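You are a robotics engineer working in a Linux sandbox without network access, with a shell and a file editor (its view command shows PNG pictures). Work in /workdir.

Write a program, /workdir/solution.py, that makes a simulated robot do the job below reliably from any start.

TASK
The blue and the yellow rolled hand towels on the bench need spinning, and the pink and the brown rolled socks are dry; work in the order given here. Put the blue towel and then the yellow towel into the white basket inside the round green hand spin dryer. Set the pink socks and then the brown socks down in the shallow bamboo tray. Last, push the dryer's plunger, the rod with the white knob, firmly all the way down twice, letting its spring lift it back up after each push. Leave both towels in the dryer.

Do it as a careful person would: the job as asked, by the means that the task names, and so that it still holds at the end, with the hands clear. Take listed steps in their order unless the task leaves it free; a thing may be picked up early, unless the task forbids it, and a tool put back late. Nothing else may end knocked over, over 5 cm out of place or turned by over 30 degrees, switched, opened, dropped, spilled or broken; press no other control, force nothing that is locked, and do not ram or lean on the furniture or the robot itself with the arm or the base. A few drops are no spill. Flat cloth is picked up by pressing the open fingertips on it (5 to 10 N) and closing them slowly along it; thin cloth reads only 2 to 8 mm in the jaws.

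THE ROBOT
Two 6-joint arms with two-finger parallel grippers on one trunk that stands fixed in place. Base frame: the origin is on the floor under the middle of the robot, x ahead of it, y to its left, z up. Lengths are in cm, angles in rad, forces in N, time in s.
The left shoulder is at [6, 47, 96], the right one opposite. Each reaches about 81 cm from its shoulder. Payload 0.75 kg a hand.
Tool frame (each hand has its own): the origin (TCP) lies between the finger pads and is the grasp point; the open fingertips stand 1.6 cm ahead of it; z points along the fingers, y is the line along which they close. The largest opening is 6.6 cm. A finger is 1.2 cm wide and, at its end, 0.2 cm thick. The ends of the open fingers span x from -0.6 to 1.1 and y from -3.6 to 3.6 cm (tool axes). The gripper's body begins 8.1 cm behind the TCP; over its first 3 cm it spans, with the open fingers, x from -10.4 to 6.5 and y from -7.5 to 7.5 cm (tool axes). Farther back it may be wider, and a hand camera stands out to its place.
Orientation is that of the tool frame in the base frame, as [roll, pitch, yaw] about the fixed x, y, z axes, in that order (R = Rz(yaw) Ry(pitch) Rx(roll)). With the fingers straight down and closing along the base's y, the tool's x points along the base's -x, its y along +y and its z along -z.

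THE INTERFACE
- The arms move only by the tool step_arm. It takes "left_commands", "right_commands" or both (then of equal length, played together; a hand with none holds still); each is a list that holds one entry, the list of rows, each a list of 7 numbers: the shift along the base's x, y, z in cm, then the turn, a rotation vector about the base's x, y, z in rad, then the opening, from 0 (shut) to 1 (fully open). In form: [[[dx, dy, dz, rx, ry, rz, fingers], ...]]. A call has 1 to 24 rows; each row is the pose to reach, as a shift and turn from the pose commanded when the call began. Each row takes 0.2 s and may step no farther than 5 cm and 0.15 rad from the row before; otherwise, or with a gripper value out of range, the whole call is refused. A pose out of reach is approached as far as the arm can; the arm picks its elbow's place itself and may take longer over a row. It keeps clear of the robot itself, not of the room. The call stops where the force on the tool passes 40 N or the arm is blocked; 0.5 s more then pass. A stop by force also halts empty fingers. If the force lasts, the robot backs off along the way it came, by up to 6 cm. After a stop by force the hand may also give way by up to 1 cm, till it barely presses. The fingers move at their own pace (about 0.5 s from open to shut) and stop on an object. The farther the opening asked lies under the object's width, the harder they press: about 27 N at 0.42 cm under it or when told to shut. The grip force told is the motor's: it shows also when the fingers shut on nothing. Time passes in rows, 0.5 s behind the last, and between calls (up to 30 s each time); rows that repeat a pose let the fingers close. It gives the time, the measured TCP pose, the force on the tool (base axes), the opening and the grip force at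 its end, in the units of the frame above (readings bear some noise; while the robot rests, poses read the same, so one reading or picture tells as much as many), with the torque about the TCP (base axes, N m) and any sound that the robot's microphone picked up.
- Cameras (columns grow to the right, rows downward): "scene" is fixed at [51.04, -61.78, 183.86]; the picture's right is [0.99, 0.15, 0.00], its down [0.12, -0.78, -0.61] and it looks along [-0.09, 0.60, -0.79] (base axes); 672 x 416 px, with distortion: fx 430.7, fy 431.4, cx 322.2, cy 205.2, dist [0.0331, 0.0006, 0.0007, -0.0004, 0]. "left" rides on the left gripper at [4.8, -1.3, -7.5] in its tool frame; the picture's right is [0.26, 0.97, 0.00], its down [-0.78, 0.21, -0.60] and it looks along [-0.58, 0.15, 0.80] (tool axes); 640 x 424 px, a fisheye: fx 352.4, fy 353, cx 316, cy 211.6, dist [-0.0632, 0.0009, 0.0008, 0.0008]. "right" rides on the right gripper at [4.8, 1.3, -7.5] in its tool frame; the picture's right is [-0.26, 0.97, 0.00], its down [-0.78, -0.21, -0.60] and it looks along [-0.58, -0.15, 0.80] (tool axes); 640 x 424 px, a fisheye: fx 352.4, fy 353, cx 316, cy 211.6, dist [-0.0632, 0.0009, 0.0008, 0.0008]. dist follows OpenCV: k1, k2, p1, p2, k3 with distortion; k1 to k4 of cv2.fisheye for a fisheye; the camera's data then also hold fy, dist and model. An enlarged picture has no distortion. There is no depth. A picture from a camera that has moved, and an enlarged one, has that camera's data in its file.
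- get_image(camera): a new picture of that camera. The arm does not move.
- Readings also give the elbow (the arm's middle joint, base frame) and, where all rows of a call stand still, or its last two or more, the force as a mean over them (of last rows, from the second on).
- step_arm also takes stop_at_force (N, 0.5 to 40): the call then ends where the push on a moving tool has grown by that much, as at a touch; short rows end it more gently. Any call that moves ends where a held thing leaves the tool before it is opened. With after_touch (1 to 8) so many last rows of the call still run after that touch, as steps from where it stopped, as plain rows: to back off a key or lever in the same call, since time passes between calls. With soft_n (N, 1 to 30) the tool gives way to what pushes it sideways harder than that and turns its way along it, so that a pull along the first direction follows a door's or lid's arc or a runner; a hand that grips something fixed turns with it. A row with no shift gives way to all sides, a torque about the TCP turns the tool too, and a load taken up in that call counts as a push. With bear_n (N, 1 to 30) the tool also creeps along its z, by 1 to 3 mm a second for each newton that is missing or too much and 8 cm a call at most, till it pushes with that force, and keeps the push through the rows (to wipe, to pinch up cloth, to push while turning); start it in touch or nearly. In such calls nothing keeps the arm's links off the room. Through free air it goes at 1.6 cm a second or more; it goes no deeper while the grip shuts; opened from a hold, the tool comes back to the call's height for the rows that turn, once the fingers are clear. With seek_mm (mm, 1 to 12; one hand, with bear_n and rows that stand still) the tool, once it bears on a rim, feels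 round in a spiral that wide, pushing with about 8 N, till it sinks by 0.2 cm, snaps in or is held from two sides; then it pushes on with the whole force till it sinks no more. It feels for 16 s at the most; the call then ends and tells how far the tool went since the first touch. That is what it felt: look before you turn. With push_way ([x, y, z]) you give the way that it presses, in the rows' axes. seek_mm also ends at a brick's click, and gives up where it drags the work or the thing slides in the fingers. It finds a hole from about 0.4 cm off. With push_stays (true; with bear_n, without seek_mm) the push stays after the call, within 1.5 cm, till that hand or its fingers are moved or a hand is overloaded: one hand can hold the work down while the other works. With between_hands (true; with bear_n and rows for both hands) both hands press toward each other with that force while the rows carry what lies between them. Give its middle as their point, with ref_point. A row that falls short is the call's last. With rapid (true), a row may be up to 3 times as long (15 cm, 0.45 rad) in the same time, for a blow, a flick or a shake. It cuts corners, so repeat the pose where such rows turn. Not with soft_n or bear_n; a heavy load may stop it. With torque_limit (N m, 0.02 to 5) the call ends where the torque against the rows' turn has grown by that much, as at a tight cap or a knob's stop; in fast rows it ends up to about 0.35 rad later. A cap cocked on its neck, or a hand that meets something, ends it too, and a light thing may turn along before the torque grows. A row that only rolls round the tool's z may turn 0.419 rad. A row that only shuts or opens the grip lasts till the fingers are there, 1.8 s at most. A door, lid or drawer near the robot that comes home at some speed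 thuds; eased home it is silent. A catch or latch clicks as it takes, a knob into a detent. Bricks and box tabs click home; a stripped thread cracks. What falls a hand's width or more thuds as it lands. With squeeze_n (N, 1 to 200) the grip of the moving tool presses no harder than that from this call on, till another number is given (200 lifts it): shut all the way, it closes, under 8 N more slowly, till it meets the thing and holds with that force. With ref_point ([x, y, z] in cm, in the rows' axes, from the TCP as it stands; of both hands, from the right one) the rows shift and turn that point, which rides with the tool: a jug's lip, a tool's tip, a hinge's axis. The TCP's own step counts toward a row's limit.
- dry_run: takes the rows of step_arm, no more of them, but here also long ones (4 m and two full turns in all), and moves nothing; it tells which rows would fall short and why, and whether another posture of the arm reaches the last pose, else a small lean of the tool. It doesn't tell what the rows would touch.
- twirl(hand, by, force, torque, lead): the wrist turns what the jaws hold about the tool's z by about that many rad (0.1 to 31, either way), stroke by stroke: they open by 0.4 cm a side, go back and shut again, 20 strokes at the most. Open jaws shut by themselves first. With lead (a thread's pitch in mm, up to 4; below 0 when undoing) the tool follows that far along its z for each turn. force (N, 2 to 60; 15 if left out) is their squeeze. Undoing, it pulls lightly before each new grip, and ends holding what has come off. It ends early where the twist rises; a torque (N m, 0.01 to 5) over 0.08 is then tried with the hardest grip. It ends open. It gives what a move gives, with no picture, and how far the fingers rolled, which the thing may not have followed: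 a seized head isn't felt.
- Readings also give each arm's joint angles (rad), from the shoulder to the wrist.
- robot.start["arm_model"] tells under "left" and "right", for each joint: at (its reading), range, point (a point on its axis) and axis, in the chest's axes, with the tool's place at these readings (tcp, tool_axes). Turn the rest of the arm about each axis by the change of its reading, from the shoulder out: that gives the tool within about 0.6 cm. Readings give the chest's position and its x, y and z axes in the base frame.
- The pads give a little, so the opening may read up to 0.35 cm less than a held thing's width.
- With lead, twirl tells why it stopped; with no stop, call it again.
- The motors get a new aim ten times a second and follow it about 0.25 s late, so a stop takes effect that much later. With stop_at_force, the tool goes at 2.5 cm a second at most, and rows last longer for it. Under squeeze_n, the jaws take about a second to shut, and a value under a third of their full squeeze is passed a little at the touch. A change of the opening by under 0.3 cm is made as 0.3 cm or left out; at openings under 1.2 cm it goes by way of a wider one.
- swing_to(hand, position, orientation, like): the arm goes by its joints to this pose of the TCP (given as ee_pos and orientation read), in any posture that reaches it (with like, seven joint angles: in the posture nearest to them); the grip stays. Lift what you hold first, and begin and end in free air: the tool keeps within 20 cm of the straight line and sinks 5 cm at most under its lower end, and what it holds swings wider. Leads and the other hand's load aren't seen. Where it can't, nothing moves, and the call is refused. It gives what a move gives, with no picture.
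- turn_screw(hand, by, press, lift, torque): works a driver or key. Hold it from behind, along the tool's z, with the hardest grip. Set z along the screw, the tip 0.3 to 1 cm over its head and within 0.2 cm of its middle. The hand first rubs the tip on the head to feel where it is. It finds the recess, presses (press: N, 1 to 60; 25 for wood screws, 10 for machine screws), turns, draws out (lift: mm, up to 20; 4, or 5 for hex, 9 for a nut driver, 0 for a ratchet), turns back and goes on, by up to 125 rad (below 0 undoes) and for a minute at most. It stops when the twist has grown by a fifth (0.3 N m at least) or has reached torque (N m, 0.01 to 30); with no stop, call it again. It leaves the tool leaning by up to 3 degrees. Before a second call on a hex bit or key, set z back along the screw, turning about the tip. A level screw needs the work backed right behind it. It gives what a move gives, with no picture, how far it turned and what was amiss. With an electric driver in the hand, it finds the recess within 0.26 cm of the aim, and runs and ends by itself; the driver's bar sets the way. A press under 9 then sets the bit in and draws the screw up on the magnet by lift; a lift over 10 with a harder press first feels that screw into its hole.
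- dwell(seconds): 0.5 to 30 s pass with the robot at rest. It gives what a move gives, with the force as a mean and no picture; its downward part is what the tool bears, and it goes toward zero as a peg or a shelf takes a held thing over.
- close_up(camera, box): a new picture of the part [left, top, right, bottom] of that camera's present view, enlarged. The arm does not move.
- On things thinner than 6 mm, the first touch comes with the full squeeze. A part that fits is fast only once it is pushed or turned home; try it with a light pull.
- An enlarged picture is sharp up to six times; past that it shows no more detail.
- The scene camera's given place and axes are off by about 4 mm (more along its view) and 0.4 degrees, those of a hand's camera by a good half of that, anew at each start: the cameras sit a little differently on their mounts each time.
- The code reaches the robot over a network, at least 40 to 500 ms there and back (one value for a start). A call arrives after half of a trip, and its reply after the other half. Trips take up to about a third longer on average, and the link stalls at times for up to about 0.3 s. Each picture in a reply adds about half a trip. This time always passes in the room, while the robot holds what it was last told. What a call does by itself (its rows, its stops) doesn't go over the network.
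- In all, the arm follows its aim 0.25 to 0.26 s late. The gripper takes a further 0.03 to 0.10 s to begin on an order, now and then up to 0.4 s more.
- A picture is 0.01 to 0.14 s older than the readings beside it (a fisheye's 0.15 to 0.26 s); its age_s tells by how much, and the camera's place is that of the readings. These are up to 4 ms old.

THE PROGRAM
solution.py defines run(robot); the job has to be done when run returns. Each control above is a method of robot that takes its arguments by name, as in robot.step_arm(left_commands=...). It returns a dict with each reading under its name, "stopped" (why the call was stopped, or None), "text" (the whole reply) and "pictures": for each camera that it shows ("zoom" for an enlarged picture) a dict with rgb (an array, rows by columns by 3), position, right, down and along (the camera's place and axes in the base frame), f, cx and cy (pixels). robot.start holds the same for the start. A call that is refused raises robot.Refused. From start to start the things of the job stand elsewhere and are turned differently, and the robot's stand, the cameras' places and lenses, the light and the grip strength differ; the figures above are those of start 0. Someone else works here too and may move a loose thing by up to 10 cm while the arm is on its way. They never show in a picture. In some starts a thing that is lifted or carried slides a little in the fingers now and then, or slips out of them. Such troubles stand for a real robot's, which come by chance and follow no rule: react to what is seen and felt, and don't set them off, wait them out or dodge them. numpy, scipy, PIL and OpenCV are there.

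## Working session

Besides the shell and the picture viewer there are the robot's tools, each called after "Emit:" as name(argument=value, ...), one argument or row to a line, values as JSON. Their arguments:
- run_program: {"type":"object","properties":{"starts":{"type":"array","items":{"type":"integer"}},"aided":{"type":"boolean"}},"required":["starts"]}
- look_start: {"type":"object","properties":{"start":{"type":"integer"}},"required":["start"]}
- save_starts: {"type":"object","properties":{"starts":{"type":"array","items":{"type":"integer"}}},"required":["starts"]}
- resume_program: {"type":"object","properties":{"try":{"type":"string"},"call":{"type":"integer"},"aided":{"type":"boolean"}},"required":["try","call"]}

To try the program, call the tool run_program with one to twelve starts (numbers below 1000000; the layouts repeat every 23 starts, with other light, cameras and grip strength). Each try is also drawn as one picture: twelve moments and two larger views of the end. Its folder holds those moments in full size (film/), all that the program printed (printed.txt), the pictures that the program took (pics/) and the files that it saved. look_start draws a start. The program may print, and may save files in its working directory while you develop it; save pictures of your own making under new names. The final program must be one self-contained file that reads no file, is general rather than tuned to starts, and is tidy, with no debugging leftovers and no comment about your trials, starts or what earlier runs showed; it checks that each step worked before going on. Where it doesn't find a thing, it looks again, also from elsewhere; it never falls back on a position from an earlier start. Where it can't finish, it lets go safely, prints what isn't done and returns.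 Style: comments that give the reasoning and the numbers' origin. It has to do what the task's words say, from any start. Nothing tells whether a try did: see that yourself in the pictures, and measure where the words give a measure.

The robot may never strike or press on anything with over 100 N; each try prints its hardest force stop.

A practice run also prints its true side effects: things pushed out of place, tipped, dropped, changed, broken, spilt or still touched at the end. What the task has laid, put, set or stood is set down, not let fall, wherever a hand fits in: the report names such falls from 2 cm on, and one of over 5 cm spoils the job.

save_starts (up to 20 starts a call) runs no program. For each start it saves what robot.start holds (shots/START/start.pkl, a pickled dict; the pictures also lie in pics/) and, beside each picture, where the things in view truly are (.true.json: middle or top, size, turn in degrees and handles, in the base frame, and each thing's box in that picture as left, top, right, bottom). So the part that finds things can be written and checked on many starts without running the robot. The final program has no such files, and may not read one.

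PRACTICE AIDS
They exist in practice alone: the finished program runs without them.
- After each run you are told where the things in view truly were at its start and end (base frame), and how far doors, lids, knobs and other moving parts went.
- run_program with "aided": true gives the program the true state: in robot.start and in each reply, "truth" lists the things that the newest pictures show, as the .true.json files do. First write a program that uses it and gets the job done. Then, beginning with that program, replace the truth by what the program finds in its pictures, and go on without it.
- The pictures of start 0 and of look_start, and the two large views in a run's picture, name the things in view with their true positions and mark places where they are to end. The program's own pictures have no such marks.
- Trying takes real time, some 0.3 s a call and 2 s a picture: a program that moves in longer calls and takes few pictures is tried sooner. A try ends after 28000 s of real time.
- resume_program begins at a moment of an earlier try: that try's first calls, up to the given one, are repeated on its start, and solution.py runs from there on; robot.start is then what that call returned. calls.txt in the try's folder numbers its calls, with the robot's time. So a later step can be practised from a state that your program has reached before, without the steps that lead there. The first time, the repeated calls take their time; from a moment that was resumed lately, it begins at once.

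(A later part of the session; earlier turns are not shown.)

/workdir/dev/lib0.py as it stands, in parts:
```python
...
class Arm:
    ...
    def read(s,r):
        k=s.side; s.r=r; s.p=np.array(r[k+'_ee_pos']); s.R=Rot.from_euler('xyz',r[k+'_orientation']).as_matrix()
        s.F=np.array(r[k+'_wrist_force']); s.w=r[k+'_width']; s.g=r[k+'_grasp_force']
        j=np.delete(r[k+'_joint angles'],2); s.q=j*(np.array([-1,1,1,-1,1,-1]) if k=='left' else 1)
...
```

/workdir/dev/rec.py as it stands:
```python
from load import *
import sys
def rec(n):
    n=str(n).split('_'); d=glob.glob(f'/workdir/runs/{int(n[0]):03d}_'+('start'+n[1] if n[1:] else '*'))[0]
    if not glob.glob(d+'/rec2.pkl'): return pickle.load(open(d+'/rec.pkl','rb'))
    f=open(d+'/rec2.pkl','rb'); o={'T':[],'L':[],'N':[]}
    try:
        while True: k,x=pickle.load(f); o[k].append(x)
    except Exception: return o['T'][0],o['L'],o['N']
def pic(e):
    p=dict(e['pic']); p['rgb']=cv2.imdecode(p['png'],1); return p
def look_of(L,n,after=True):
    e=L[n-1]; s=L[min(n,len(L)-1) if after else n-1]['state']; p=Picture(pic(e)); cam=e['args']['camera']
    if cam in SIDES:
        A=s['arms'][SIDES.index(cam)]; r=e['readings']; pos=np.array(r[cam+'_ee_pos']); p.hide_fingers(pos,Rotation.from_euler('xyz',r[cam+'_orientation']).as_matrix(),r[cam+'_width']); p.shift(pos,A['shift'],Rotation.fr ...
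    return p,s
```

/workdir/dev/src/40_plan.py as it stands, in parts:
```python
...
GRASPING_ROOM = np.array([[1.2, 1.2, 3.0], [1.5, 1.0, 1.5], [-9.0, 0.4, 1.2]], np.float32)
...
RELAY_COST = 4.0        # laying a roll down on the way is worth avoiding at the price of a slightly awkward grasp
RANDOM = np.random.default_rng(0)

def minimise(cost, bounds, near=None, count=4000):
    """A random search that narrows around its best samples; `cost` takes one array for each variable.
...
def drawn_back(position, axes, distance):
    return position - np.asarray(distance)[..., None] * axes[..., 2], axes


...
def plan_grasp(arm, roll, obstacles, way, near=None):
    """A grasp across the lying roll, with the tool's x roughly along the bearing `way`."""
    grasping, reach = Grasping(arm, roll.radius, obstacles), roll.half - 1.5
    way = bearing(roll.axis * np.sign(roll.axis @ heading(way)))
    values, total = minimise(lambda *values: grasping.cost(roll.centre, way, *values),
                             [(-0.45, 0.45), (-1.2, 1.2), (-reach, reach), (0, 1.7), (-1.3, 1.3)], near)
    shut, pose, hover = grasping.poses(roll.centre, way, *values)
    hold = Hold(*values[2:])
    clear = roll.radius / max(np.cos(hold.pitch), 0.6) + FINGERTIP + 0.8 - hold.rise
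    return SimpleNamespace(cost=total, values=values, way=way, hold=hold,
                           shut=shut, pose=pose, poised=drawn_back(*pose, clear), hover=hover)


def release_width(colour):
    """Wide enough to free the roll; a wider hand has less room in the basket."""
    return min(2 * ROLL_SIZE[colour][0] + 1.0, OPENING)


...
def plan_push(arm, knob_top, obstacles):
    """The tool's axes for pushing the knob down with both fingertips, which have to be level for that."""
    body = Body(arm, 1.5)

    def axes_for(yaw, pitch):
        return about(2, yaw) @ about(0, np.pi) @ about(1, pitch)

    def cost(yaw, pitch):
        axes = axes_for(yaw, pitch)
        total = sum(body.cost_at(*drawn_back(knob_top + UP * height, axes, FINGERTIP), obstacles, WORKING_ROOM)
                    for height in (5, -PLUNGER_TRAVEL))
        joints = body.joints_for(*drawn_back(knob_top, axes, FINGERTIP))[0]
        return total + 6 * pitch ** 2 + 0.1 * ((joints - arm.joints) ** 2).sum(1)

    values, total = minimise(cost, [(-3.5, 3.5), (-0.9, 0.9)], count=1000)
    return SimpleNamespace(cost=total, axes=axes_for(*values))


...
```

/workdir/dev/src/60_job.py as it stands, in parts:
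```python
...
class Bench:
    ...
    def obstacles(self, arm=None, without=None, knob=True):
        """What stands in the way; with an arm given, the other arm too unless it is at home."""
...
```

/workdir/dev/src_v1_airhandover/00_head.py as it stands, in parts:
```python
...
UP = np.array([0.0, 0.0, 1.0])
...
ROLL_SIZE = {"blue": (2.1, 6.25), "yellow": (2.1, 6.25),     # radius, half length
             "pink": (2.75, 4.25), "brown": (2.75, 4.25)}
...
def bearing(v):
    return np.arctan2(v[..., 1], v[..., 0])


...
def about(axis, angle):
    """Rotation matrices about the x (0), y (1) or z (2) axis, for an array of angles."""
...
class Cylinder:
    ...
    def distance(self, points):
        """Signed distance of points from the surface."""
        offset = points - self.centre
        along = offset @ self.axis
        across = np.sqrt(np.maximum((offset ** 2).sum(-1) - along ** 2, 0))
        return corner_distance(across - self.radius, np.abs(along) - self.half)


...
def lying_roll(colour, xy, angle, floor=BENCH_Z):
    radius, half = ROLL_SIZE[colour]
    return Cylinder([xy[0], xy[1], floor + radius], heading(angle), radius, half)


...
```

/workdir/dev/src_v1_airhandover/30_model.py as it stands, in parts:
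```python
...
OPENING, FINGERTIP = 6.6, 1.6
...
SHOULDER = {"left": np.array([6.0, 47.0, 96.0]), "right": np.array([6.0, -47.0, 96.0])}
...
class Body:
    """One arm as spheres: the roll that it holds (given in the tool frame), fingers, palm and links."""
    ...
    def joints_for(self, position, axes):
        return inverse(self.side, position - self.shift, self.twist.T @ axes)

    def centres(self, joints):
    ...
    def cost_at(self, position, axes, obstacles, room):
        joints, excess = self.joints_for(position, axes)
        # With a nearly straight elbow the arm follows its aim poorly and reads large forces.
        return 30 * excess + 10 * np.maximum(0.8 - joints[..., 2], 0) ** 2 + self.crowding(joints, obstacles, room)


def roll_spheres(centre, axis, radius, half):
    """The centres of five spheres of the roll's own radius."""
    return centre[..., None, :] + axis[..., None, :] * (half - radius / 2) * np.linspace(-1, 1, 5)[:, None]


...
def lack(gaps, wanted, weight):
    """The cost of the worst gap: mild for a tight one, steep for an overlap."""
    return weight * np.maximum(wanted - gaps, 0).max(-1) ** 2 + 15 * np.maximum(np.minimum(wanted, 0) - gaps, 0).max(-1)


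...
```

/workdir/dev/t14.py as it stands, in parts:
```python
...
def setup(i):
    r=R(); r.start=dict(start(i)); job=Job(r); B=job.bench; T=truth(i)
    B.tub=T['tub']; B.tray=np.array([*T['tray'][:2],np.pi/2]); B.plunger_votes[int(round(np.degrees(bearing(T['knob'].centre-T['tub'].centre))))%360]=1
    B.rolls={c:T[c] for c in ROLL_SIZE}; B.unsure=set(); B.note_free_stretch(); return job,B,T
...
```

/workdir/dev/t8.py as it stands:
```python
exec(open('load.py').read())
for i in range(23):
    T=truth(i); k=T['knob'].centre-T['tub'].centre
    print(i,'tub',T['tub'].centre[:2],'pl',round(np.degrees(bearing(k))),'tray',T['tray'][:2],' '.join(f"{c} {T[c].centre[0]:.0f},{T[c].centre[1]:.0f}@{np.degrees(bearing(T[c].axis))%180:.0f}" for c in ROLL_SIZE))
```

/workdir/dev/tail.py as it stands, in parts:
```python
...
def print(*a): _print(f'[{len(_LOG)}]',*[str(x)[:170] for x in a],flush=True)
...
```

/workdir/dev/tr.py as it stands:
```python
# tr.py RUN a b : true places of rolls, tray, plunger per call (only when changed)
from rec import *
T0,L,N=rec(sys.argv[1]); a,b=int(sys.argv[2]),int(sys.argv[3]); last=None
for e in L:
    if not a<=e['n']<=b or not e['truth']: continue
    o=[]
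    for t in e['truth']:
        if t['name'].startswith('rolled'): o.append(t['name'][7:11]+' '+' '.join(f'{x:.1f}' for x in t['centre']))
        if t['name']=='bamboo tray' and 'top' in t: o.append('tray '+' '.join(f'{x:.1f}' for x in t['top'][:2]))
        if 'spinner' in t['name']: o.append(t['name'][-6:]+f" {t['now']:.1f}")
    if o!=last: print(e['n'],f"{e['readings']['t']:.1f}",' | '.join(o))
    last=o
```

```bash
cd /workdir/dev; cat t14.py; python3 t8.py; ls ../runs; python3 r.py 10_20 22 36 p
```

```text
# far grasps: t14.py layout x y angle ...
from load import *
import sys,time
class R:
    class Refused(Exception): pass
def mg(arm,body,pose,ob):
    q,b=body.joints_for(*pose); g=ob.gaps(body.centres(q),body.radii); k=body.part>0
    return f'(b{b:.1f} r{min(g[0].min(),9):.1f} l{min(g[1].min(),9):.1f} f{min(g[2][body.part==1].min(),9):.1f}/{min(g[2][body.part==2].min(),9):.1f} e{q[2]:.1f})'
def setup(i):
    r=R(); r.start=dict(start(i)); job=Job(r); B=job.bench; T=truth(i)
    B.tub=T['tub']; B.tray=np.array([*T['tray'][:2],np.pi/2]); B.plunger_votes[int(round(np.degrees(bearing(T['knob'].centre-T['tub'].centre))))%360]=1
    B.rolls={c:T[c] for c in ROLL_SIZE}; B.unsure=set(); B.note_free_stretch(); return job,B,T
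if __name__=='__main__':
  A=sys.argv[1:]
  for k in range(0,len(A),4):
    job,B,T=setup(int(A[k])); del B.rolls['blue']; roll=lying_roll('yellow',[float(A[k+1]),float(A[k+2])],np.radians(float(A[k+3]))); ob=B.obstacles(without='yellow')
    for arm in job.arms:
        for flip in (0,np.pi):
            g=plan_grasp(arm,roll,ob,bearing(roll.axis)+flip); d=np.degrees(g.values)
            print(A[k:k+4],f'{arm.side[0]} c{g.cost:.0f} k{d[0]:.0f} l{d[1]:.0f} p{d[4]:.0f} o{g.values[2]:.1f} u{g.values[3]:.1f}',mg(arm,Body(arm,6.6),g.pose,ob),mg(arm,Body(arm,6.6),g.hover,ob))
0 tub [ 55.5 -15. ] pl -90 tray [67. 30.] blue 44,12@93 yellow 60,11@144 pink 53,23@15 brown 53,32@2
1 tub [ 50.5 -20. ] pl -90 tray [62. 25.] blue 41,5@111 yellow 60,10@2 pink 49,21@80 brown 43,32@115
2 tub [ 40.5 -20. ] pl -90 tray [52. 25.] blue 31,8@135 yellow 62,3@144 pink 33,24@10 brown 32,37@105
3 tub [ 47.41 -20.1 ] pl -86 tray [62. 35.] blue 42,14@138 yellow 61,10@133 pink 49,26@178 brown 43,39@98
4 tub [ 40.5 -20. ] pl -90 tray [52. 25.] blue 37,7@20 yellow 59,7@153 pink 32,17@51 brown 34,38@34
5 tub [ 45.5 -35. ] pl -90 tray [57. 10.] blue 38,-10@167 yellow 65,-17@116 pink 43,6@71 brown 35,21@0
6 tub [ 40.5 -20. ] pl -90 tray [52. 25.] blue 31,7@103 yellow 52,8@148 pink 33,22@39 brown 33,34@168
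7 tub [ 45.5 -25. ] pl -90 tray [57. 20.] blue 42,-0@45 yellow 57,4@172 pink 38,20@1 brown 38,31@49
8 tub [ 40.5 -20. ] pl -90 tray [52. 25.] blue 34,4@13 yellow 52,6@111 pink 34,14@176 brown 39,25@70
9 tub [ 40.5 -30. ] pl -90 tray [52. 15.] blue 34,-5@1 yellow 54,-4@30 pink 37,6@1 brown 38,18@28
10 tub [ 52.63 -30.5 ] pl 88 tray [67. 20.] blue 50,2@115 yellow 62,2@125 pink 53,18@88 brown 51,35@173
11 tub [45.5 -5. ] pl -90 tray [57. 40.] blue 42,17@173 yellow 70,21@74 pink 39,32@50 brown 37,43@26
12 tub [ 40.5 -20. ] pl -90 tray [52. 25.] blue 39,7@126 yellow 58,7@44 pink 38,19@2 brown 36,29@158
13 tub [ 40.5 -10. ] pl -90 tray [52. 35.] blue 44,16@149 yellow 63,16@125 pink 30,32@93 brown 33,46@113
14 tub [ 45.5 -35. ] pl -90 tray [57. 10.] blue 38,-11@35 yellow 54,-8@3 pink 38,5@28 brown 43,17@72
15 tub [ 40.5 -35. ] pl -90 tray [52. 10.] blue 43,-10@154 yellow 58,-7@167 pink 37,11@114 brown 43,26@2
16 tub [ 55.5 -15. ] pl -90 tray [67. 30.] blue 44,12@87 yellow 62,11@2 pink 52,29@156 brown 47,40@98
17 tub [ 52.71 -13.4 ] pl -85 tray [67. 40.] blue 55,17@9 yellow 72,25@17 pink 57,25@4 brown 48,42@46
18 tub [ 45.5 -15. ] pl -90 tray [57. 30.] blue 39,12@97 yellow 50,11@12 pink 44,26@97 brown 36,38@73
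19 tub [ 45.5 -15. ] pl -90 tray [57. 30.] blue 44,8@19 yellow 61,12@162 pink 42,21@50 brown 37,41@19
20 tub [ 43.42 -42.3 ] pl 91 tray [57. 10.] blue 40,-13@0 yellow 69,-15@88 pink 38,-2@160 brown 45,22@97
21 tub [32.11 -7.9 ] pl 87 tray [47. 40.] blue 27,25@171 yellow 60,17@17 pink 26,33@6 brown 33,43@18
22 tub [ 50.5 -20. ] pl -90 tray [62. 25.] blue 49,5@95 yellow 67,10@0 pink 44,20@38 brown 47,31@63
003_start19
004_start4
005_start19
006_start20
007_start4
008_start0
008_start11
008_start5
009_start0
010_start20
010_start5
22 50s inspect/look/hand_picture r shift -0.8 -0.4 0.2 twist -0.4 0.1 0.9 bl(42.1 -39.1) ye(68.0 -14.8) unsure=
23 50s locate/glance/scene_picture pi(36.8 -2.1)
24 50s locate/glance/scene_picture
      plan_release c1056.1 -5.50 5.50 -1.54 0.60 1.00 0.07 pos 36.8 -37.2 92.8
      plan_release c1.7 -0.73 -2.95 -3.13 0.28 -0.12 -0.53 pos 41.6 -45.6 92.8
      plan_grasp c17.5 0.25 -0.93 1.46 1.70 -0.39 pos 67.3 -13.6 88.9
      plan_grasp c16.0 0.13 0.95 -1.19 1.68 0.30 pos 67.2 -13.7 88.9
      plan_release c1.6 -1.44 -2.37 3.01 0.22 -0.14 0.32 pos 42.2 -44.8 94.2
25 59s travel/travel_to/travel rx14 at 59.3 -11.5 94.5 w6.6 F 2 4 6
26 59s pick/look/hand_picture r shift -1.2 -0.5 0.4 twist -0.9 -1.1 0.5 ye(68.9 -14.8)
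      plan_grasp c20.7 0.15 1.01 -1.29 1.70 0.28 pos 68.1 -13.6 88.8
27 62s deliver/pick/move_to rx6 at 65.6 -13.3 90.2 w6.6 F -22 -18 2
28 62s pick/look/hand_picture r shift -1.1 -0.5 0.3 twist -1.1 -1.0 0.3 ye(68.7 -14.6)
      plan_grasp c18.7 0.17 0.99 -1.21 1.70 0.34 pos 67.8 -13.6 88.8
29 64s pick/settle_at/move_to rx3 at 67.8 -13.2 88.9 w6.6 F -23 -18 4
30 65s deliver/pick/move_to rx4 at 67.4 -13.5 89.0 w6.5 F 25 22 -2
31 69s deliver/pick/set_fingers rx1 at 67.3 -13.9 88.4 w0.1 F -15 -11 0
32 70s _run_code/recover/set_fingers lx1 at 30.0 47.0 115.8 w6.6 F 1 -1 0
33 72s _run_code/recover/set_fingers rx1 at 67.4 -14.0 88.4 w5.2 F -9 -8 -2
34 73s _run_code/recover/move_to rx4 at 63.1 -13.1 90.0 w5.2 F 22 20 -5
35 73s locate/glance/scene_picture ye(72.5 -16.7) unsure=
      plan_release c1044.2 -5.50 5.50 -0.87 -0.60 1.00 0.54 pos 37.0 -37.1 92.8
      plan_release c1.7 -0.92 -2.81 -3.15 0.26 -0.11 0.50 pos 41.5 -45.4 92.8
      plan_grasp c82.3 0.07 0.71 4.67 1.50 -0.24 pos 71.0 -21.1 88.9
      plan_grasp c83.7 0.08 -0.56 -4.25 0.69 0.50 pos 71.6 -20.9 88.1
36 76s _run_code/recover/set_fingers lx1 at 30.0 47.0 115.8 w6.6 F 0 0 0
```

```bash
cd /workdir/dev; ls ../runs/010_start20 ../runs/010_start20/film; python3 t14.py 20 69 -15 88; python3 tr.py 10_20 26 35
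```

```text
../runs/010_start20:
calls.txt
film
film.png
pics
printed.txt
rec2.pkl
solution.py

../runs/010_start20/film:
00_0s.png
01_6s.png
02_15s.png
03_26s.png
04_33s.png
05_48s.png
06_59s.png
07_72s.png
08_78s.png
09_91s.png
10_97s.png
11_104s.png
['20', '69', '-15', '88'] l c331 k16 l-52 p-47 o4.7 u1.7 (b10.3 r9.0 l0.4 f0.0/0.6 e0.2) (b0.0 r9.0 l3.2 f4.4/5.0 e0.8)
['20', '69', '-15', '88'] l c331 k16 l52 p47 o-4.8 u1.7 (b10.3 r9.0 l0.5 f0.2/0.5 e0.2) (b0.0 r9.0 l3.2 f4.6/4.9 e0.8)
['20', '69', '-15', '88'] r c18 k17 l-53 p-27 o1.1 u1.7 (b0.0 r1.2 l7.7 f-0.0/1.4 e0.5) (b0.0 r5.2 l9.0 f5.3/6.7 e0.9)
['20', '69', '-15', '88'] r c17 k7 l56 p22 o-0.2 u1.7 (b0.0 r1.2 l3.9 f-0.0/1.1 e0.5) (b0.0 r6.1 l8.2 f5.1/6.3 e0.9)
26 59.0 hand 43.5 -38.4 92.1 | hand 68.7 -14.6 87.1 | sock 37.7 -1.6 87.7 | tray 57.0 10.0 | sock 44.8 22.5 87.7 | lunger -0.0 | basket -0.0
29 63.8 hand 43.5 -38.4 92.1 | hand 69.2 -14.8 87.2 | sock 37.7 -1.6 87.7 | tray 57.0 10.0 | sock 44.8 22.5 87.7 | lunger -0.0 | basket -0.0
30 65.3 hand 43.5 -38.4 92.1 | hand 69.3 -14.8 87.2 | sock 37.7 -1.6 87.7 | tray 57.0 10.0 | sock 44.8 22.5 87.7 | lunger -0.0 | basket -0.0
31 68.9 hand 43.5 -38.4 92.1 | hand 70.6 -15.3 87.4 | sock 37.7 -1.6 87.7 | tray 57.0 10.0 | sock 44.8 22.5 87.7 | lunger -0.0 | basket -0.0
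32 70.3 hand 43.5 -38.4 92.1 | hand 71.0 -15.6 87.6 | sock 37.7 -1.6 87.7 | tray 57.0 10.0 | sock 44.8 22.5 87.7 | lunger -0.0 | basket -0.0
33 71.8 hand 43.5 -38.4 92.1 | hand 73.3 -16.4 87.2 | sock 37.7 -1.6 87.7 | tray 57.0 10.0 | sock 44.8 22.5 87.7 | lunger -0.0 | basket -0.0
```

Emit:
look_start(
  start=20,
)

```text
t: 0.0
left_ee_pos: [30.02, 47.04, 115.83]
left_orientation: [-3.14, -0.007, 3.14]
left_wrist_force: [-0.2, -0.1, -1.5]
left_wrist_torque: [0.03, -0.05, 0.02]
left_width: 6.6
left_grasp_force: 0.1
left_joint angles: [-0.002, -0.337, 0.0, 1.585, 0.002, 1.901, -0.003]
left_elbow: [1.71, 46.99, 126.31]
right_ee_pos: [30.05, -46.96, 115.83]
right_orientation: [-3.142, -0.007, 3.139]
right_wrist_force: [-0.1, -0.1, 0.6]
right_wrist_torque: [0.03, -0.07, 0.01]
right_width: 6.6
right_grasp_force: 0.0
right_joint angles: [0.002, -0.335, 0.0, 1.585, 0.0, 1.901, 0.002]
right_elbow: [1.7, -46.99, 126.3]
chest position: [-0.01, -0.01, 96.01]
chest axes: [[1.0, 0.0, 0.0], [0.0, 1.0, 0.0], [0.0, 0.0, 1.0]]
pictures: runs/011_start20/pics/000_scene.png, runs/011_start20/pics/000_right.png, runs/011_start20/pics/000_left.png
```

View /workdir/runs/011_start20/pics/000_scene.png

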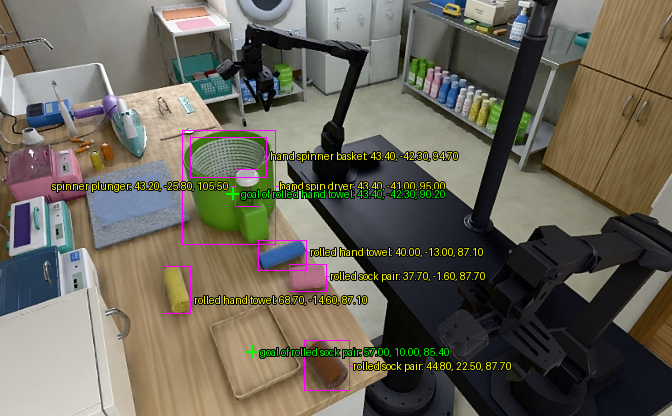

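View /workdir/runs/010_start20/film/06_59s.png

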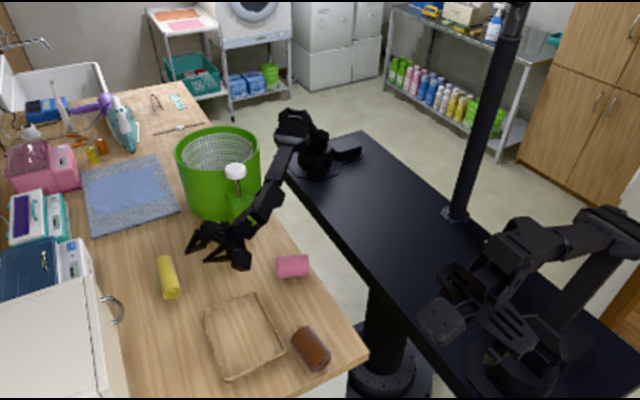

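```bash
cd /workdir/dev
cat > t15.py <<'E'
# best grasps for every layout's rolls, and for disturbed ones
from t14 import *
import sys
rng=np.random.default_rng(1)
def best(job,B,c,roll):
    ob=B.obstacles(without=c); out=[]
    for arm in job.arms:
        if np.linalg.norm(roll.centre-SHOULDER[arm.side])<85:
            for flip in (0,np.pi): out.append((plan_grasp(arm,roll,ob,bearing(roll.axis)+flip),arm))
    return min(out,key=lambda o:o[0].cost) if out else (None,None)
if __name__=='__main__':
  for i in range(23):
    job,B,T=setup(i); s=f'{i:2d} '
    for c in ROLL_SIZE:
        g,arm=best(job,B,c,B.rolls[c]); d=np.degrees(g.values)
        s+=f'| {c[:2]} {arm.side[0]} c{g.cost:4.1f} l{d[1]:3.0f} p{d[4]:3.0f} u{g.values[3]:.1f} '
        del B.rolls[c]
    print(s,flush=True)
E
time python3 t15.py; python3 r.py 10_5 24 48 p | cut -c1-170
```

```text
 0 | bl l c 0.0 l  0 p  0 u0.2 | ye l c 0.2 l -0 p-22 u0.2 | pi l c 0.0 l  0 p -0 u0.2 | br l c 0.0 l  0 p  0 u0.2 
 1 | bl l c 0.0 l -0 p  0 u0.2 | ye l c 0.9 l  5 p 30 u0.3 | pi l c 0.0 l -0 p -0 u0.2 | br l c 0.0 l -0 p  0 u0.2 
 2 | bl l c 0.0 l  0 p  0 u0.2 | ye l c 0.8 l  0 p-40 u0.2 | pi l c 0.0 l  0 p -0 u0.2 | br l c 0.0 l -0 p -0 u0.2 
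 3 | bl l c 0.0 l  0 p -0 u0.2 | ye l c 0.4 l -2 p-27 u0.2 | pi l c 0.0 l -0 p -0 u0.2 | br l c 0.0 l  0 p -0 u0.2 
 4 | bl l c 0.0 l -0 p -0 u0.2 | ye l c 0.4 l  2 p-27 u0.2 | pi l c 0.0 l -0 p  0 u0.2 | br l c 0.0 l -0 p  0 u0.2 
 5 | bl r c 0.0 l -0 p -0 u0.2 | ye r c 6.0 l 39 p 49 u0.6 | pi l c 0.0 l  1 p  1 u0.2 | br l c 0.0 l -0 p -0 u0.2 
 6 | bl l c 0.0 l -0 p  0 u0.2 | ye l c 0.1 l  1 p-11 u0.2 | pi l c 0.0 l  0 p  0 u0.2 | br l c 0.0 l  0 p -0 u0.2 
 7 | bl r c 0.0 l  1 p -9 u0.2 | ye l c 0.4 l -6 p 28 u0.2 | pi l c 0.0 l -0 p -0 u0.2 | br l c 0.0 l -0 p  0 u0.2 
 8 | bl l c 0.0 l -0 p  0 u0.2 | ye l c 0.1 l -3 p-14 u0.2 | pi l c 0.0 l  0 p -0 u0.2 | br l c 0.0 l  0 p -0 u0.2 
 9 | bl r c 0.0 l -0 p  0 u0.2 | ye r c 3.3 l-29 p 38 u0.6 | pi l c 0.0 l -0 p  0 u0.2 | br l c 0.0 l -0 p -0 u0.2 
10 | bl l c 0.1 l  2 p 15 u0.2 | ye l c 0.9 l -5 p-43 u0.2 | pi l c 0.0 l  1 p  2 u0.2 | br l c 0.0 l -0 p -0 u0.2 
11 | bl l c 0.1 l -6 p 12 u0.2 | ye l c 3.2 l 31 p 19 u0.8 | pi l c 0.0 l -0 p  0 u0.2 | br l c 0.0 l -0 p  0 u0.2 
12 | bl l c 0.0 l -0 p -0 u0.2 | ye l c 1.9 l-21 p 28 u0.5 | pi l c 0.0 l -0 p  0 u0.2 | br l c 0.0 l -0 p -0 u0.2 
13 | bl l c 0.0 l -0 p -0 u0.2 | ye l c 0.3 l  4 p 23 u0.2 | pi l c 0.0 l  0 p  0 u0.2 | br l c 0.0 l -0 p -0 u0.2 
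14 | bl r c 0.0 l  0 p  0 u0.2 | ye r c 0.2 l  1 p 19 u0.2 | pi l c 0.0 l  0 p -0 u0.2 | br l c 0.0 l -0 p -0 u0.2 
15 | bl r c 0.0 l  0 p  0 u0.2 | ye r c 1.1 l -6 p-44 u0.2 | pi l c 0.0 l  0 p  0 u0.2 | br l c 0.0 l  0 p -0 u0.2 
16 | bl l c 0.0 l -0 p -0 u0.2 | ye l c 0.5 l -8 p 29 u0.2 | pi l c 0.0 l  0 p  0 u0.2 | br l c 0.0 l  0 p  0 u0.2 
17 | bl l c 0.0 l -0 p -9 u0.2 | ye l c 0.8 l  7 p-38 u0.2 | pi l c 0.0 l  1 p -3 u0.2 | br l c 0.0 l -0 p -0 u0.2 
18 | bl l c 0.2 l -3 p -2 u0.2 | ye l c 0.0 l -2 p  4 u0.2 | pi l c 0.0 l  0 p -0 u0.2 | br l c 0.0 l -0 p  0 u0.2 
19 | bl l c 0.0 l -2 p -2 u0.2 | ye l c 0.3 l  2 p-23 u0.2 | pi l c 0.0 l  0 p  0 u0.2 | br l c 0.0 l -0 p -0 u0.2 
20 | bl r c 0.2 l -6 p 14 u0.2 | ye r c15.2 l 55 p 19 u1.7 | pi r c 0.0 l  2 p  1 u0.2 | br l c 0.0 l  0 p -0 u0.2 
21 | bl l c 0.1 l  5 p -1 u0.3 | ye l c 0.1 l -6 p 13 u0.2 | pi l c 0.0 l  0 p -0 u0.2 | br l c 0.0 l  0 p -0 u0.2 
22 | bl l c 0.1 l  4 p 11 u0.2 | ye l c 1.4 l  2 p 48 u0.3 | pi l c 0.0 l  0 p -0 u0.2 | br l c 0.0 l -0 p  0 u0.2 
24 43s locate/glance/scene_picture
      plan_release c686.1 -5.50 5.50 -1.49 0.60 1.00 0.36 pos 39.0 -30.1 92.8
      plan_release c1.5 -0.45 -2.90 -3.17 0.28 -0.16 0.02 pos 44.2 -38.4 92.8
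      plan_grasp c5.7 -0.03 0.31 -4.26 0.40 0.84 pos 62.4 -13.9 87.5
      plan_grasp c3.9 0.07 -0.26 2.87 0.36 -1.03 pos 63.4 -14.9 87.5
      plan_release c16.2 1.95 -2.51 2.96 0.10 -0.41 0.24 pos 43.8 -37.5 93.0
      plan_release c27.0 1.68 -2.57 -0.19 -0.09 -0.19 0.09 pos 42.1 -37.3 93.0
25 52s travel/travel_to/travel rx13 at 55.9 -10.6 92.6 w6.6 F 3 5 4
26 52s pick/look/hand_picture r shift -0.2 -0.4 0.1 twist -1.7 -3.9 -0.4 ye(64.1 -18.2)
      plan_grasp c9.2 0.17 -0.55 2.35 0.62 -0.96 pos 63.3 -16.0 88.0
27 54s deliver/pick/move_to rx4 at 59.4 -13.5 90.5 w6.6 F -22 -25 1
28 54s pick/look/hand_picture r shift -0.1 -0.5 0.3 twist -1.9 -4.6 0.2 ye(64.8 -18.1)
      plan_grasp c8.1 0.21 -0.65 2.42 0.66 -1.03 pos 63.9 -15.7 88.2
29 55s deliver/pick/move_to rx1 at 60.0 -13.1 90.4 w6.6 F 4 6 5
30 55s pick/look/hand_picture r shift -0.1 -0.4 0.4 twist -2.0 -5.1 0.3 ye(64.9 -18.2)
      plan_grasp c8.3 0.24 -0.65 2.46 0.68 -1.05 pos 64.1 -15.8 88.2
31 58s pick/settle_at/move_to rx5 at 64.1 -15.9 88.3 w6.6 F -25 -22 5
32 58s deliver/pick/move_to rx2 at 63.7 -16.2 88.0 w6.5 F 26 24 -2
33 61s deliver/pick/set_fingers rx1 at 63.5 -16.3 87.6 w1.3 F 15 17 0
34 63s deliver/pick/move_to rx6 at 55.9 -11.3 91.2 w1.1 F 16 19 -7
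      plan_release c13.4 1.92 -2.39 2.91 0.09 -0.57 -0.18 pos 44.2 -37.3 93.3
      plan_relay c0.0 -12.00 4.70 2.82 -0.02 -0.97 0.17 0.01 -0.00 -0.00 pos 38.3 -7.6 88.1
35 66s travel/travel_to/travel rx7 at 38.4 -7.3 95.5 w1.1 F 9 21 -2
36 66s put_down/glance/scene_picture
37 66s put_down/look/hand_picture r shift -0.3 0.6 0.1 twist -0.1 -6.2 0.0
      plan_relay c0.0 -12.00 4.70 2.82 -0.02 -0.97 0.17 0.01 -0.00 -0.00 pos 38.3 -7.6 88.1
38 68s lay_down/travel_to/travel rx3 at 38.3 -7.7 92.6 w1.1 F 1 4 6
39 70s lay_down/settle_at/move_to rx4 at 38.4 -7.5 88.3 w1.1 F 0 4 5
40 71s put_down/lay_down/set_fingers rx1 at 38.4 -7.6 88.1 w5.2 F -3 -7 3
41 73s put_down/lay_down/move_to rx5 at 38.3 -7.6 91.7 w5.2 F -0 -2 -8
42 73s locate/glance/scene_picture
      plan_release c684.3 -5.50 5.50 1.62 -0.60 -1.00 0.17 pos 39.0 -30.1 92.8
      plan_release c1.5 -0.68 -2.71 3.13 0.26 -0.13 -0.28 pos 44.0 -38.2 92.8
      plan_grasp c0.4 -0.02 0.09 0.21 0.23 -0.45 pos 40.5 -8.2 87.3
      plan_grasp c0.4 -0.01 -0.13 -0.22 0.21 0.41 pos 40.5 -8.2 87.3
      plan_grasp c0.0 0.00 -0.00 0.00 0.20 0.01 pos 40.6 -8.3 87.3
      plan_grasp c0.0 -0.00 0.00 -0.01 0.20 -0.00 pos 40.6 -8.3 87.3
      plan_release c1.5 -0.71 -2.67 -3.16 0.26 -0.13 0.44 pos 44.0 -38.2 92.8
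      plan_release c1.6 -1.05 -2.67 3.15 0.25 -0.10 -0.19 pos 43.6 -38.2 92.8
43 80s travel/travel_to/travel rx13 at 40.5 -8.0 95.9 w6.6 F -14 -18 -4
44 83s travel/travel_to/travel rx13 at 40.7 -8.3 95.3 w6.6 F -20 -20 -7
45 83s pick/look/hand_picture r shift -1.1 0.7 -0.2 twist -1.9 -4.6 -2.1 ye(40.8 -8.6)
      plan_grasp c0.0 -0.00 0.00 -0.01 0.20 -0.00 pos 40.8 -8.6 87.3
46 85s deliver/pick/move_to rx2 at 40.8 -8.6 91.3 w6.6 F 20 21 1
47 85s pick/look/hand_picture r shift -1.1 0.7 -0.4 twist -2.0 -4.7 -2.1 ye(40.8 -8.7)
      plan_grasp c0.0 -0.00 0.00 -0.01 0.20 -0.00 pos 40.8 -8.7 87.3
48 88s pick/settle_at/move_to rx5 at 41.0 -8.7 87.7 w6.6 F 3 4 6
real	1m13.588s
user	1m4.587s
sys	0m8.911s
```

```bash
cd /workdir/dev; python3 - <<'E'
import re
p='src/40_plan.py'; s=open(p).read()
s=s.replace('''[(-0.45, 0.45), (-1.2, 1.2), (-reach, reach), (0, 1.7), (-1.3, 1.3)], near)''','''[(-0.45, 0.45), (-0.8, 0.8), (-reach, reach), (0, 1.0), (-1.3, 1.3)], near)''')
s=s.replace('''def release_width(colour):''','''def plan_rake(arm, roll, obstacles, near=None):
    """How nearly shut fingers can reach over a far roll, dent its top and draw it toward the arm."""
    body = Body(arm, PRODDING_WIDTH)
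    across = np.cross(roll.axis, UP)
    outward = across * np.sign(across @ (roll.centre - SHOULDER[arm.side]))

    def poses(skew, tilt, spin, offset, over, height, stroke):
        axes = about(2, bearing(-outward) + skew) @ about(0, np.pi) @ about(1, -tilt) @ about(2, spin)
        tip = roll.centre + np.stack([offset, over, height], -1) @ [roll.axis, outward, UP]
        start, end = (drawn_back(p, axes, FINGERTIP) for p in (tip, tip - np.multiply.outer(stroke, outward)))
        return drawn_back(*start, 10), (start[0] + UP * 3, axes), start, end

    def cost(skew, tilt, spin, offset, over, height, stroke):
        hover, above, start, end = poses(skew, tilt, spin, offset, over, height, stroke)
        gaps = roll.distance(body.centres(body.joints_for(*start)[0])) - body.radii
        drawn = roll.centre - np.multiply.outer(stroke, outward)
        rigid, light, _ = obstacles.gaps(roll_spheres(drawn, roll.axis, roll.radius, roll.half), roll.radius)
        return (sum(body.cost_at(*pose, obstacles, GRASPING_ROOM) for pose in (hover, above, start, end)) / 2
                + 20 * (gaps[:, body.part == 1].min(1) + 0.7) ** 2 + lack(gaps[:, body.part == 2], 1.0, 4)
                + lack(rigid, 4.0, 1) + lack(light, 2.0, 2)
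                + 2 * height + 0.3 * offset ** 2 + 2 * skew ** 2 + spin ** 2 + 0.5 * (10 - stroke))

    values, total = minimise(cost, [(-1.2, 1.2), (0.2, 1.3), (-1.2, 1.2), (-3.5, 3.5), (1.0, 5.0), (0, 2.5), (3, 10)], near)
    hover, above, start, end = poses(*values)
    return SimpleNamespace(cost=total, values=values, hover=hover, above=above, start=start, end=end)


def release_width(colour):''')
s=s.replace('''    body = Body(arm, 1.5)
''','''    body = Body(arm, PRODDING_WIDTH)
''')
s=s.replace('''RANDOM = np''','''AWKWARD = 12.0          # a grasp's cost from which the fingertips hardly get past the roll's axis
PRODDING_WIDTH = 1.5    # the fingers' gap for pushing with both tips; the jaws are slow to set under 1.2 cm
RANDOM = np''')
open(p,'w').write(s)
E
cat > t16.py <<'E'
from t15 import *
A=sys.argv[1:]
for k in range(0,len(A),4):
    job,B,T=setup(int(A[k])); del B.rolls['blue']; roll=lying_roll('yellow',[float(A[k+1]),float(A[k+2])],np.radians(float(A[k+3]))); ob=B.obstacles(without='yellow')
    g,arm=best(job,B,'yellow',roll); d=np.degrees(g.values)
    print(A[k:k+4],f'grasp {arm.side[0]} c{g.cost:.0f} k{d[0]:.0f} l{d[1]:.0f} p{d[4]:.0f} o{g.values[2]:.1f} u{g.values[3]:.1f}',mg(arm,Body(arm,6.6),g.pose,ob))
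    for arm in job.arms:
        g=plan_rake(arm,roll,ob); d=np.degrees(g.values)
        print('   rake',f'{arm.side[0]} c{g.cost:.0f} skew{d[0]:.0f} tilt{d[1]:.0f} spin{d[2]:.0f} off{g.values[3]:.1f} over{g.values[4]:.1f} h{g.values[5]:.1f} stroke{g.values[6]:.1f}',mg(arm,Body(arm,1.5),g.start,ob),mg(arm,Body(arm,1.5),g.end,ob))
E
python3 t16.py 20 68.7 -14.6 88  20 65 -14.5 88 20 62 -14.5 88 20 59 -14.5 88  20 73 -16.4 88 5 68 -7.7 106 5 72 -12 116 11 76 18 74 12 66 3 44
```

```text
['20', '68.7', '-14.6', '88'] grasp r c43 k23 l46 p35 o3.1 u0.5 (b0.0 r-0.7 l4.7 f-0.4/1.5 e0.5)
   rake l c398 skew-35 tilt74 spin-24 off3.3 over1.0 h1.0 stroke10.0 (b9.8 r9.0 l0.7 f1.8/0.4 e0.2) (b0.3 r9.0 l-0.3 f1.6/0.3 e0.7)
   rake r c7 skew-15 tilt72 spin18 off1.1 over1.1 h2.2 stroke9.1 (b0.0 r1.7 l6.3 f3.2/1.5 e0.6) (b0.0 r5.3 l3.0 f3.2/1.5 e1.2)
['20', '65', '-14.5', '88'] grasp r c8 k16 l44 p31 o0.3 u1.0 (b0.0 r2.3 l3.4 f-0.0/2.4 e0.5)
   rake l c213 skew-34 tilt74 spin-18 off3.5 over1.0 h2.3 stroke6.9 (b6.8 r9.0 l1.5 f3.0/1.2 e0.2) (b0.0 r9.0 l1.4 f2.9/1.2 e0.7)
   rake r c3 skew-17 tilt60 spin-4 off0.3 over3.1 h1.0 stroke9.9 (b0.0 r2.2 l6.2 f2.5/1.8 e0.7) (b0.0 r3.7 l4.6 f2.5/1.8 e1.3)
['20', '62', '-14.5', '88'] grasp r c5 k9 l38 p22 o-0.3 u0.9 (b0.0 r2.5 l4.9 f0.0/3.7 e0.6)
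   rake l c148 skew-38 tilt74 spin-13 off3.5 over1.0 h2.1 stroke8.1 (b4.6 r9.0 l1.9 f3.0/0.8 e0.2) (b0.0 r9.0 l0.1 f3.0/0.8 e1.0)
   rake r c2 skew-20 tilt54 spin-6 off-0.0 over3.3 h0.6 stroke9.4 (b0.0 r2.8 l6.6 f2.2/2.7 e0.8) (b0.0 r2.9 l5.0 f2.2/2.7 e1.3)
['20', '59', '-14.5', '88'] grasp r c3 k4 l32 p19 o-0.2 u0.8 (b0.0 r2.8 l5.8 f0.0/4.6 e0.7)
   rake l c12 skew-37 tilt69 spin10 off3.5 over1.0 h2.2 stroke7.5 (b0.0 r9.0 l3.1 f3.6/1.2 e0.6) (b0.0 r9.0 l0.2 f3.6/1.2 e1.1)
   rake r c2 skew-19 tilt51 spin-3 off0.2 over4.5 h0.0 stroke7.5 (b0.0 r3.0 l6.7 f1.7/2.8 e0.9) (b0.0 r2.9 l5.1 f1.7/2.8 e1.3)
['20', '73', '-16.4', '88'] grasp r c84 k-3 l-35 p27 o-4.0 u1.0 (b0.0 r-2.8 l9.0 f0.2/4.0 e0.6)
   rake l c1354 skew-37 tilt74 spin-27 off3.5 over1.7 h1.3 stroke10.0 (b14.5 r8.7 l0.1 f2.0/0.9 e0.2) (b7.1 r9.0 l-0.3 f1.8/0.7 e0.2)
   rake r c51 skew-6 tilt71 spin-24 off1.9 over1.0 h2.3 stroke5.8 (b0.0 r-1.5 l6.5 f3.3/1.1 e0.6) (b0.0 r0.9 l6.4 f3.3/1.1 e1.1)
['5', '68', '-7.7', '106'] grasp r c20 k26 l46 p33 o1.1 u1.0 (b0.0 r0.1 l2.4 f-0.0/2.0 e0.5)
   rake l c28 skew-49 tilt71 spin-27 off3.5 over1.0 h2.2 stroke9.8 (b0.7 r8.2 l0.8 f2.7/2.1 e0.5) (b0.0 r9.0 l1.0 f3.1/2.1 e1.0)
   rake r c5 skew-14 tilt72 spin15 off1.4 over1.4 h2.1 stroke10.0 (b0.0 r2.6 l2.3 f3.1/1.3 e0.7) (b0.0 r5.4 l2.7 f3.1/1.3 e1.4)
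['5', '72', '-12', '116'] grasp r c79 k26 l46 p35 o-3.4 u1.0 (b0.3 r-2.0 l3.0 f-0.0/1.9 e0.4)
   rake l c449 skew-62 tilt74 spin-24 off3.5 over1.0 h1.2 stroke5.0 (b9.0 r8.0 l0.0 f1.9/0.6 e0.2) (b7.2 r9.0 l0.1 f1.9/0.5 e0.2)
   rake r c16 skew-27 tilt74 spin-35 off3.3 over1.0 h2.5 stroke7.5 (b0.0 r0.9 l2.1 f2.9/0.9 e0.6) (b0.0 r1.7 l4.3 f2.9/0.9 e1.3)
['11', '76', '18', '74'] grasp l c60 k26 l46 p40 o4.2 u1.0 (b0.3 r-1.8 l4.1 f0.0/1.6 e0.4)
   rake l c7 skew13 tilt68 spin4 off-2.0 over1.0 h1.8 stroke9.9 (b0.0 r0.0 l8.5 f3.3/1.2 e0.7) (b0.0 r6.5 l6.0 f3.3/1.2 e1.4)
   rake r c2533 skew55 tilt74 spin28 off-3.5 over1.1 h1.2 stroke8.0 (b16.3 r-5.0 l9.0 f2.1/-1.4 e0.2) (b12.4 r-4.1 l4.0 f2.0/-2.0 e0.2)
['12', '66', '3', '44'] grasp l c7 k-12 l-44 p32 o-0.2 u1.0 (b0.0 r2.9 l5.1 f-0.0/2.3 e0.5)
   rake l c3 skew22 tilt61 spin8 off-0.5 over2.8 h1.2 stroke9.0 (b0.0 r3.5 l6.9 f2.6/1.8 e0.7) (b0.0 r9.0 l2.7 f2.6/1.8 e1.4)
   rake r c172 skew68 tilt49 spin69 off-3.5 over1.0 h2.2 stroke6.5 (b0.0 r-3.5 l9.0 f3.5/4.5 e0.5) (b0.0 r-3.5 l6.4 f3.5/4.5 e0.5)
```

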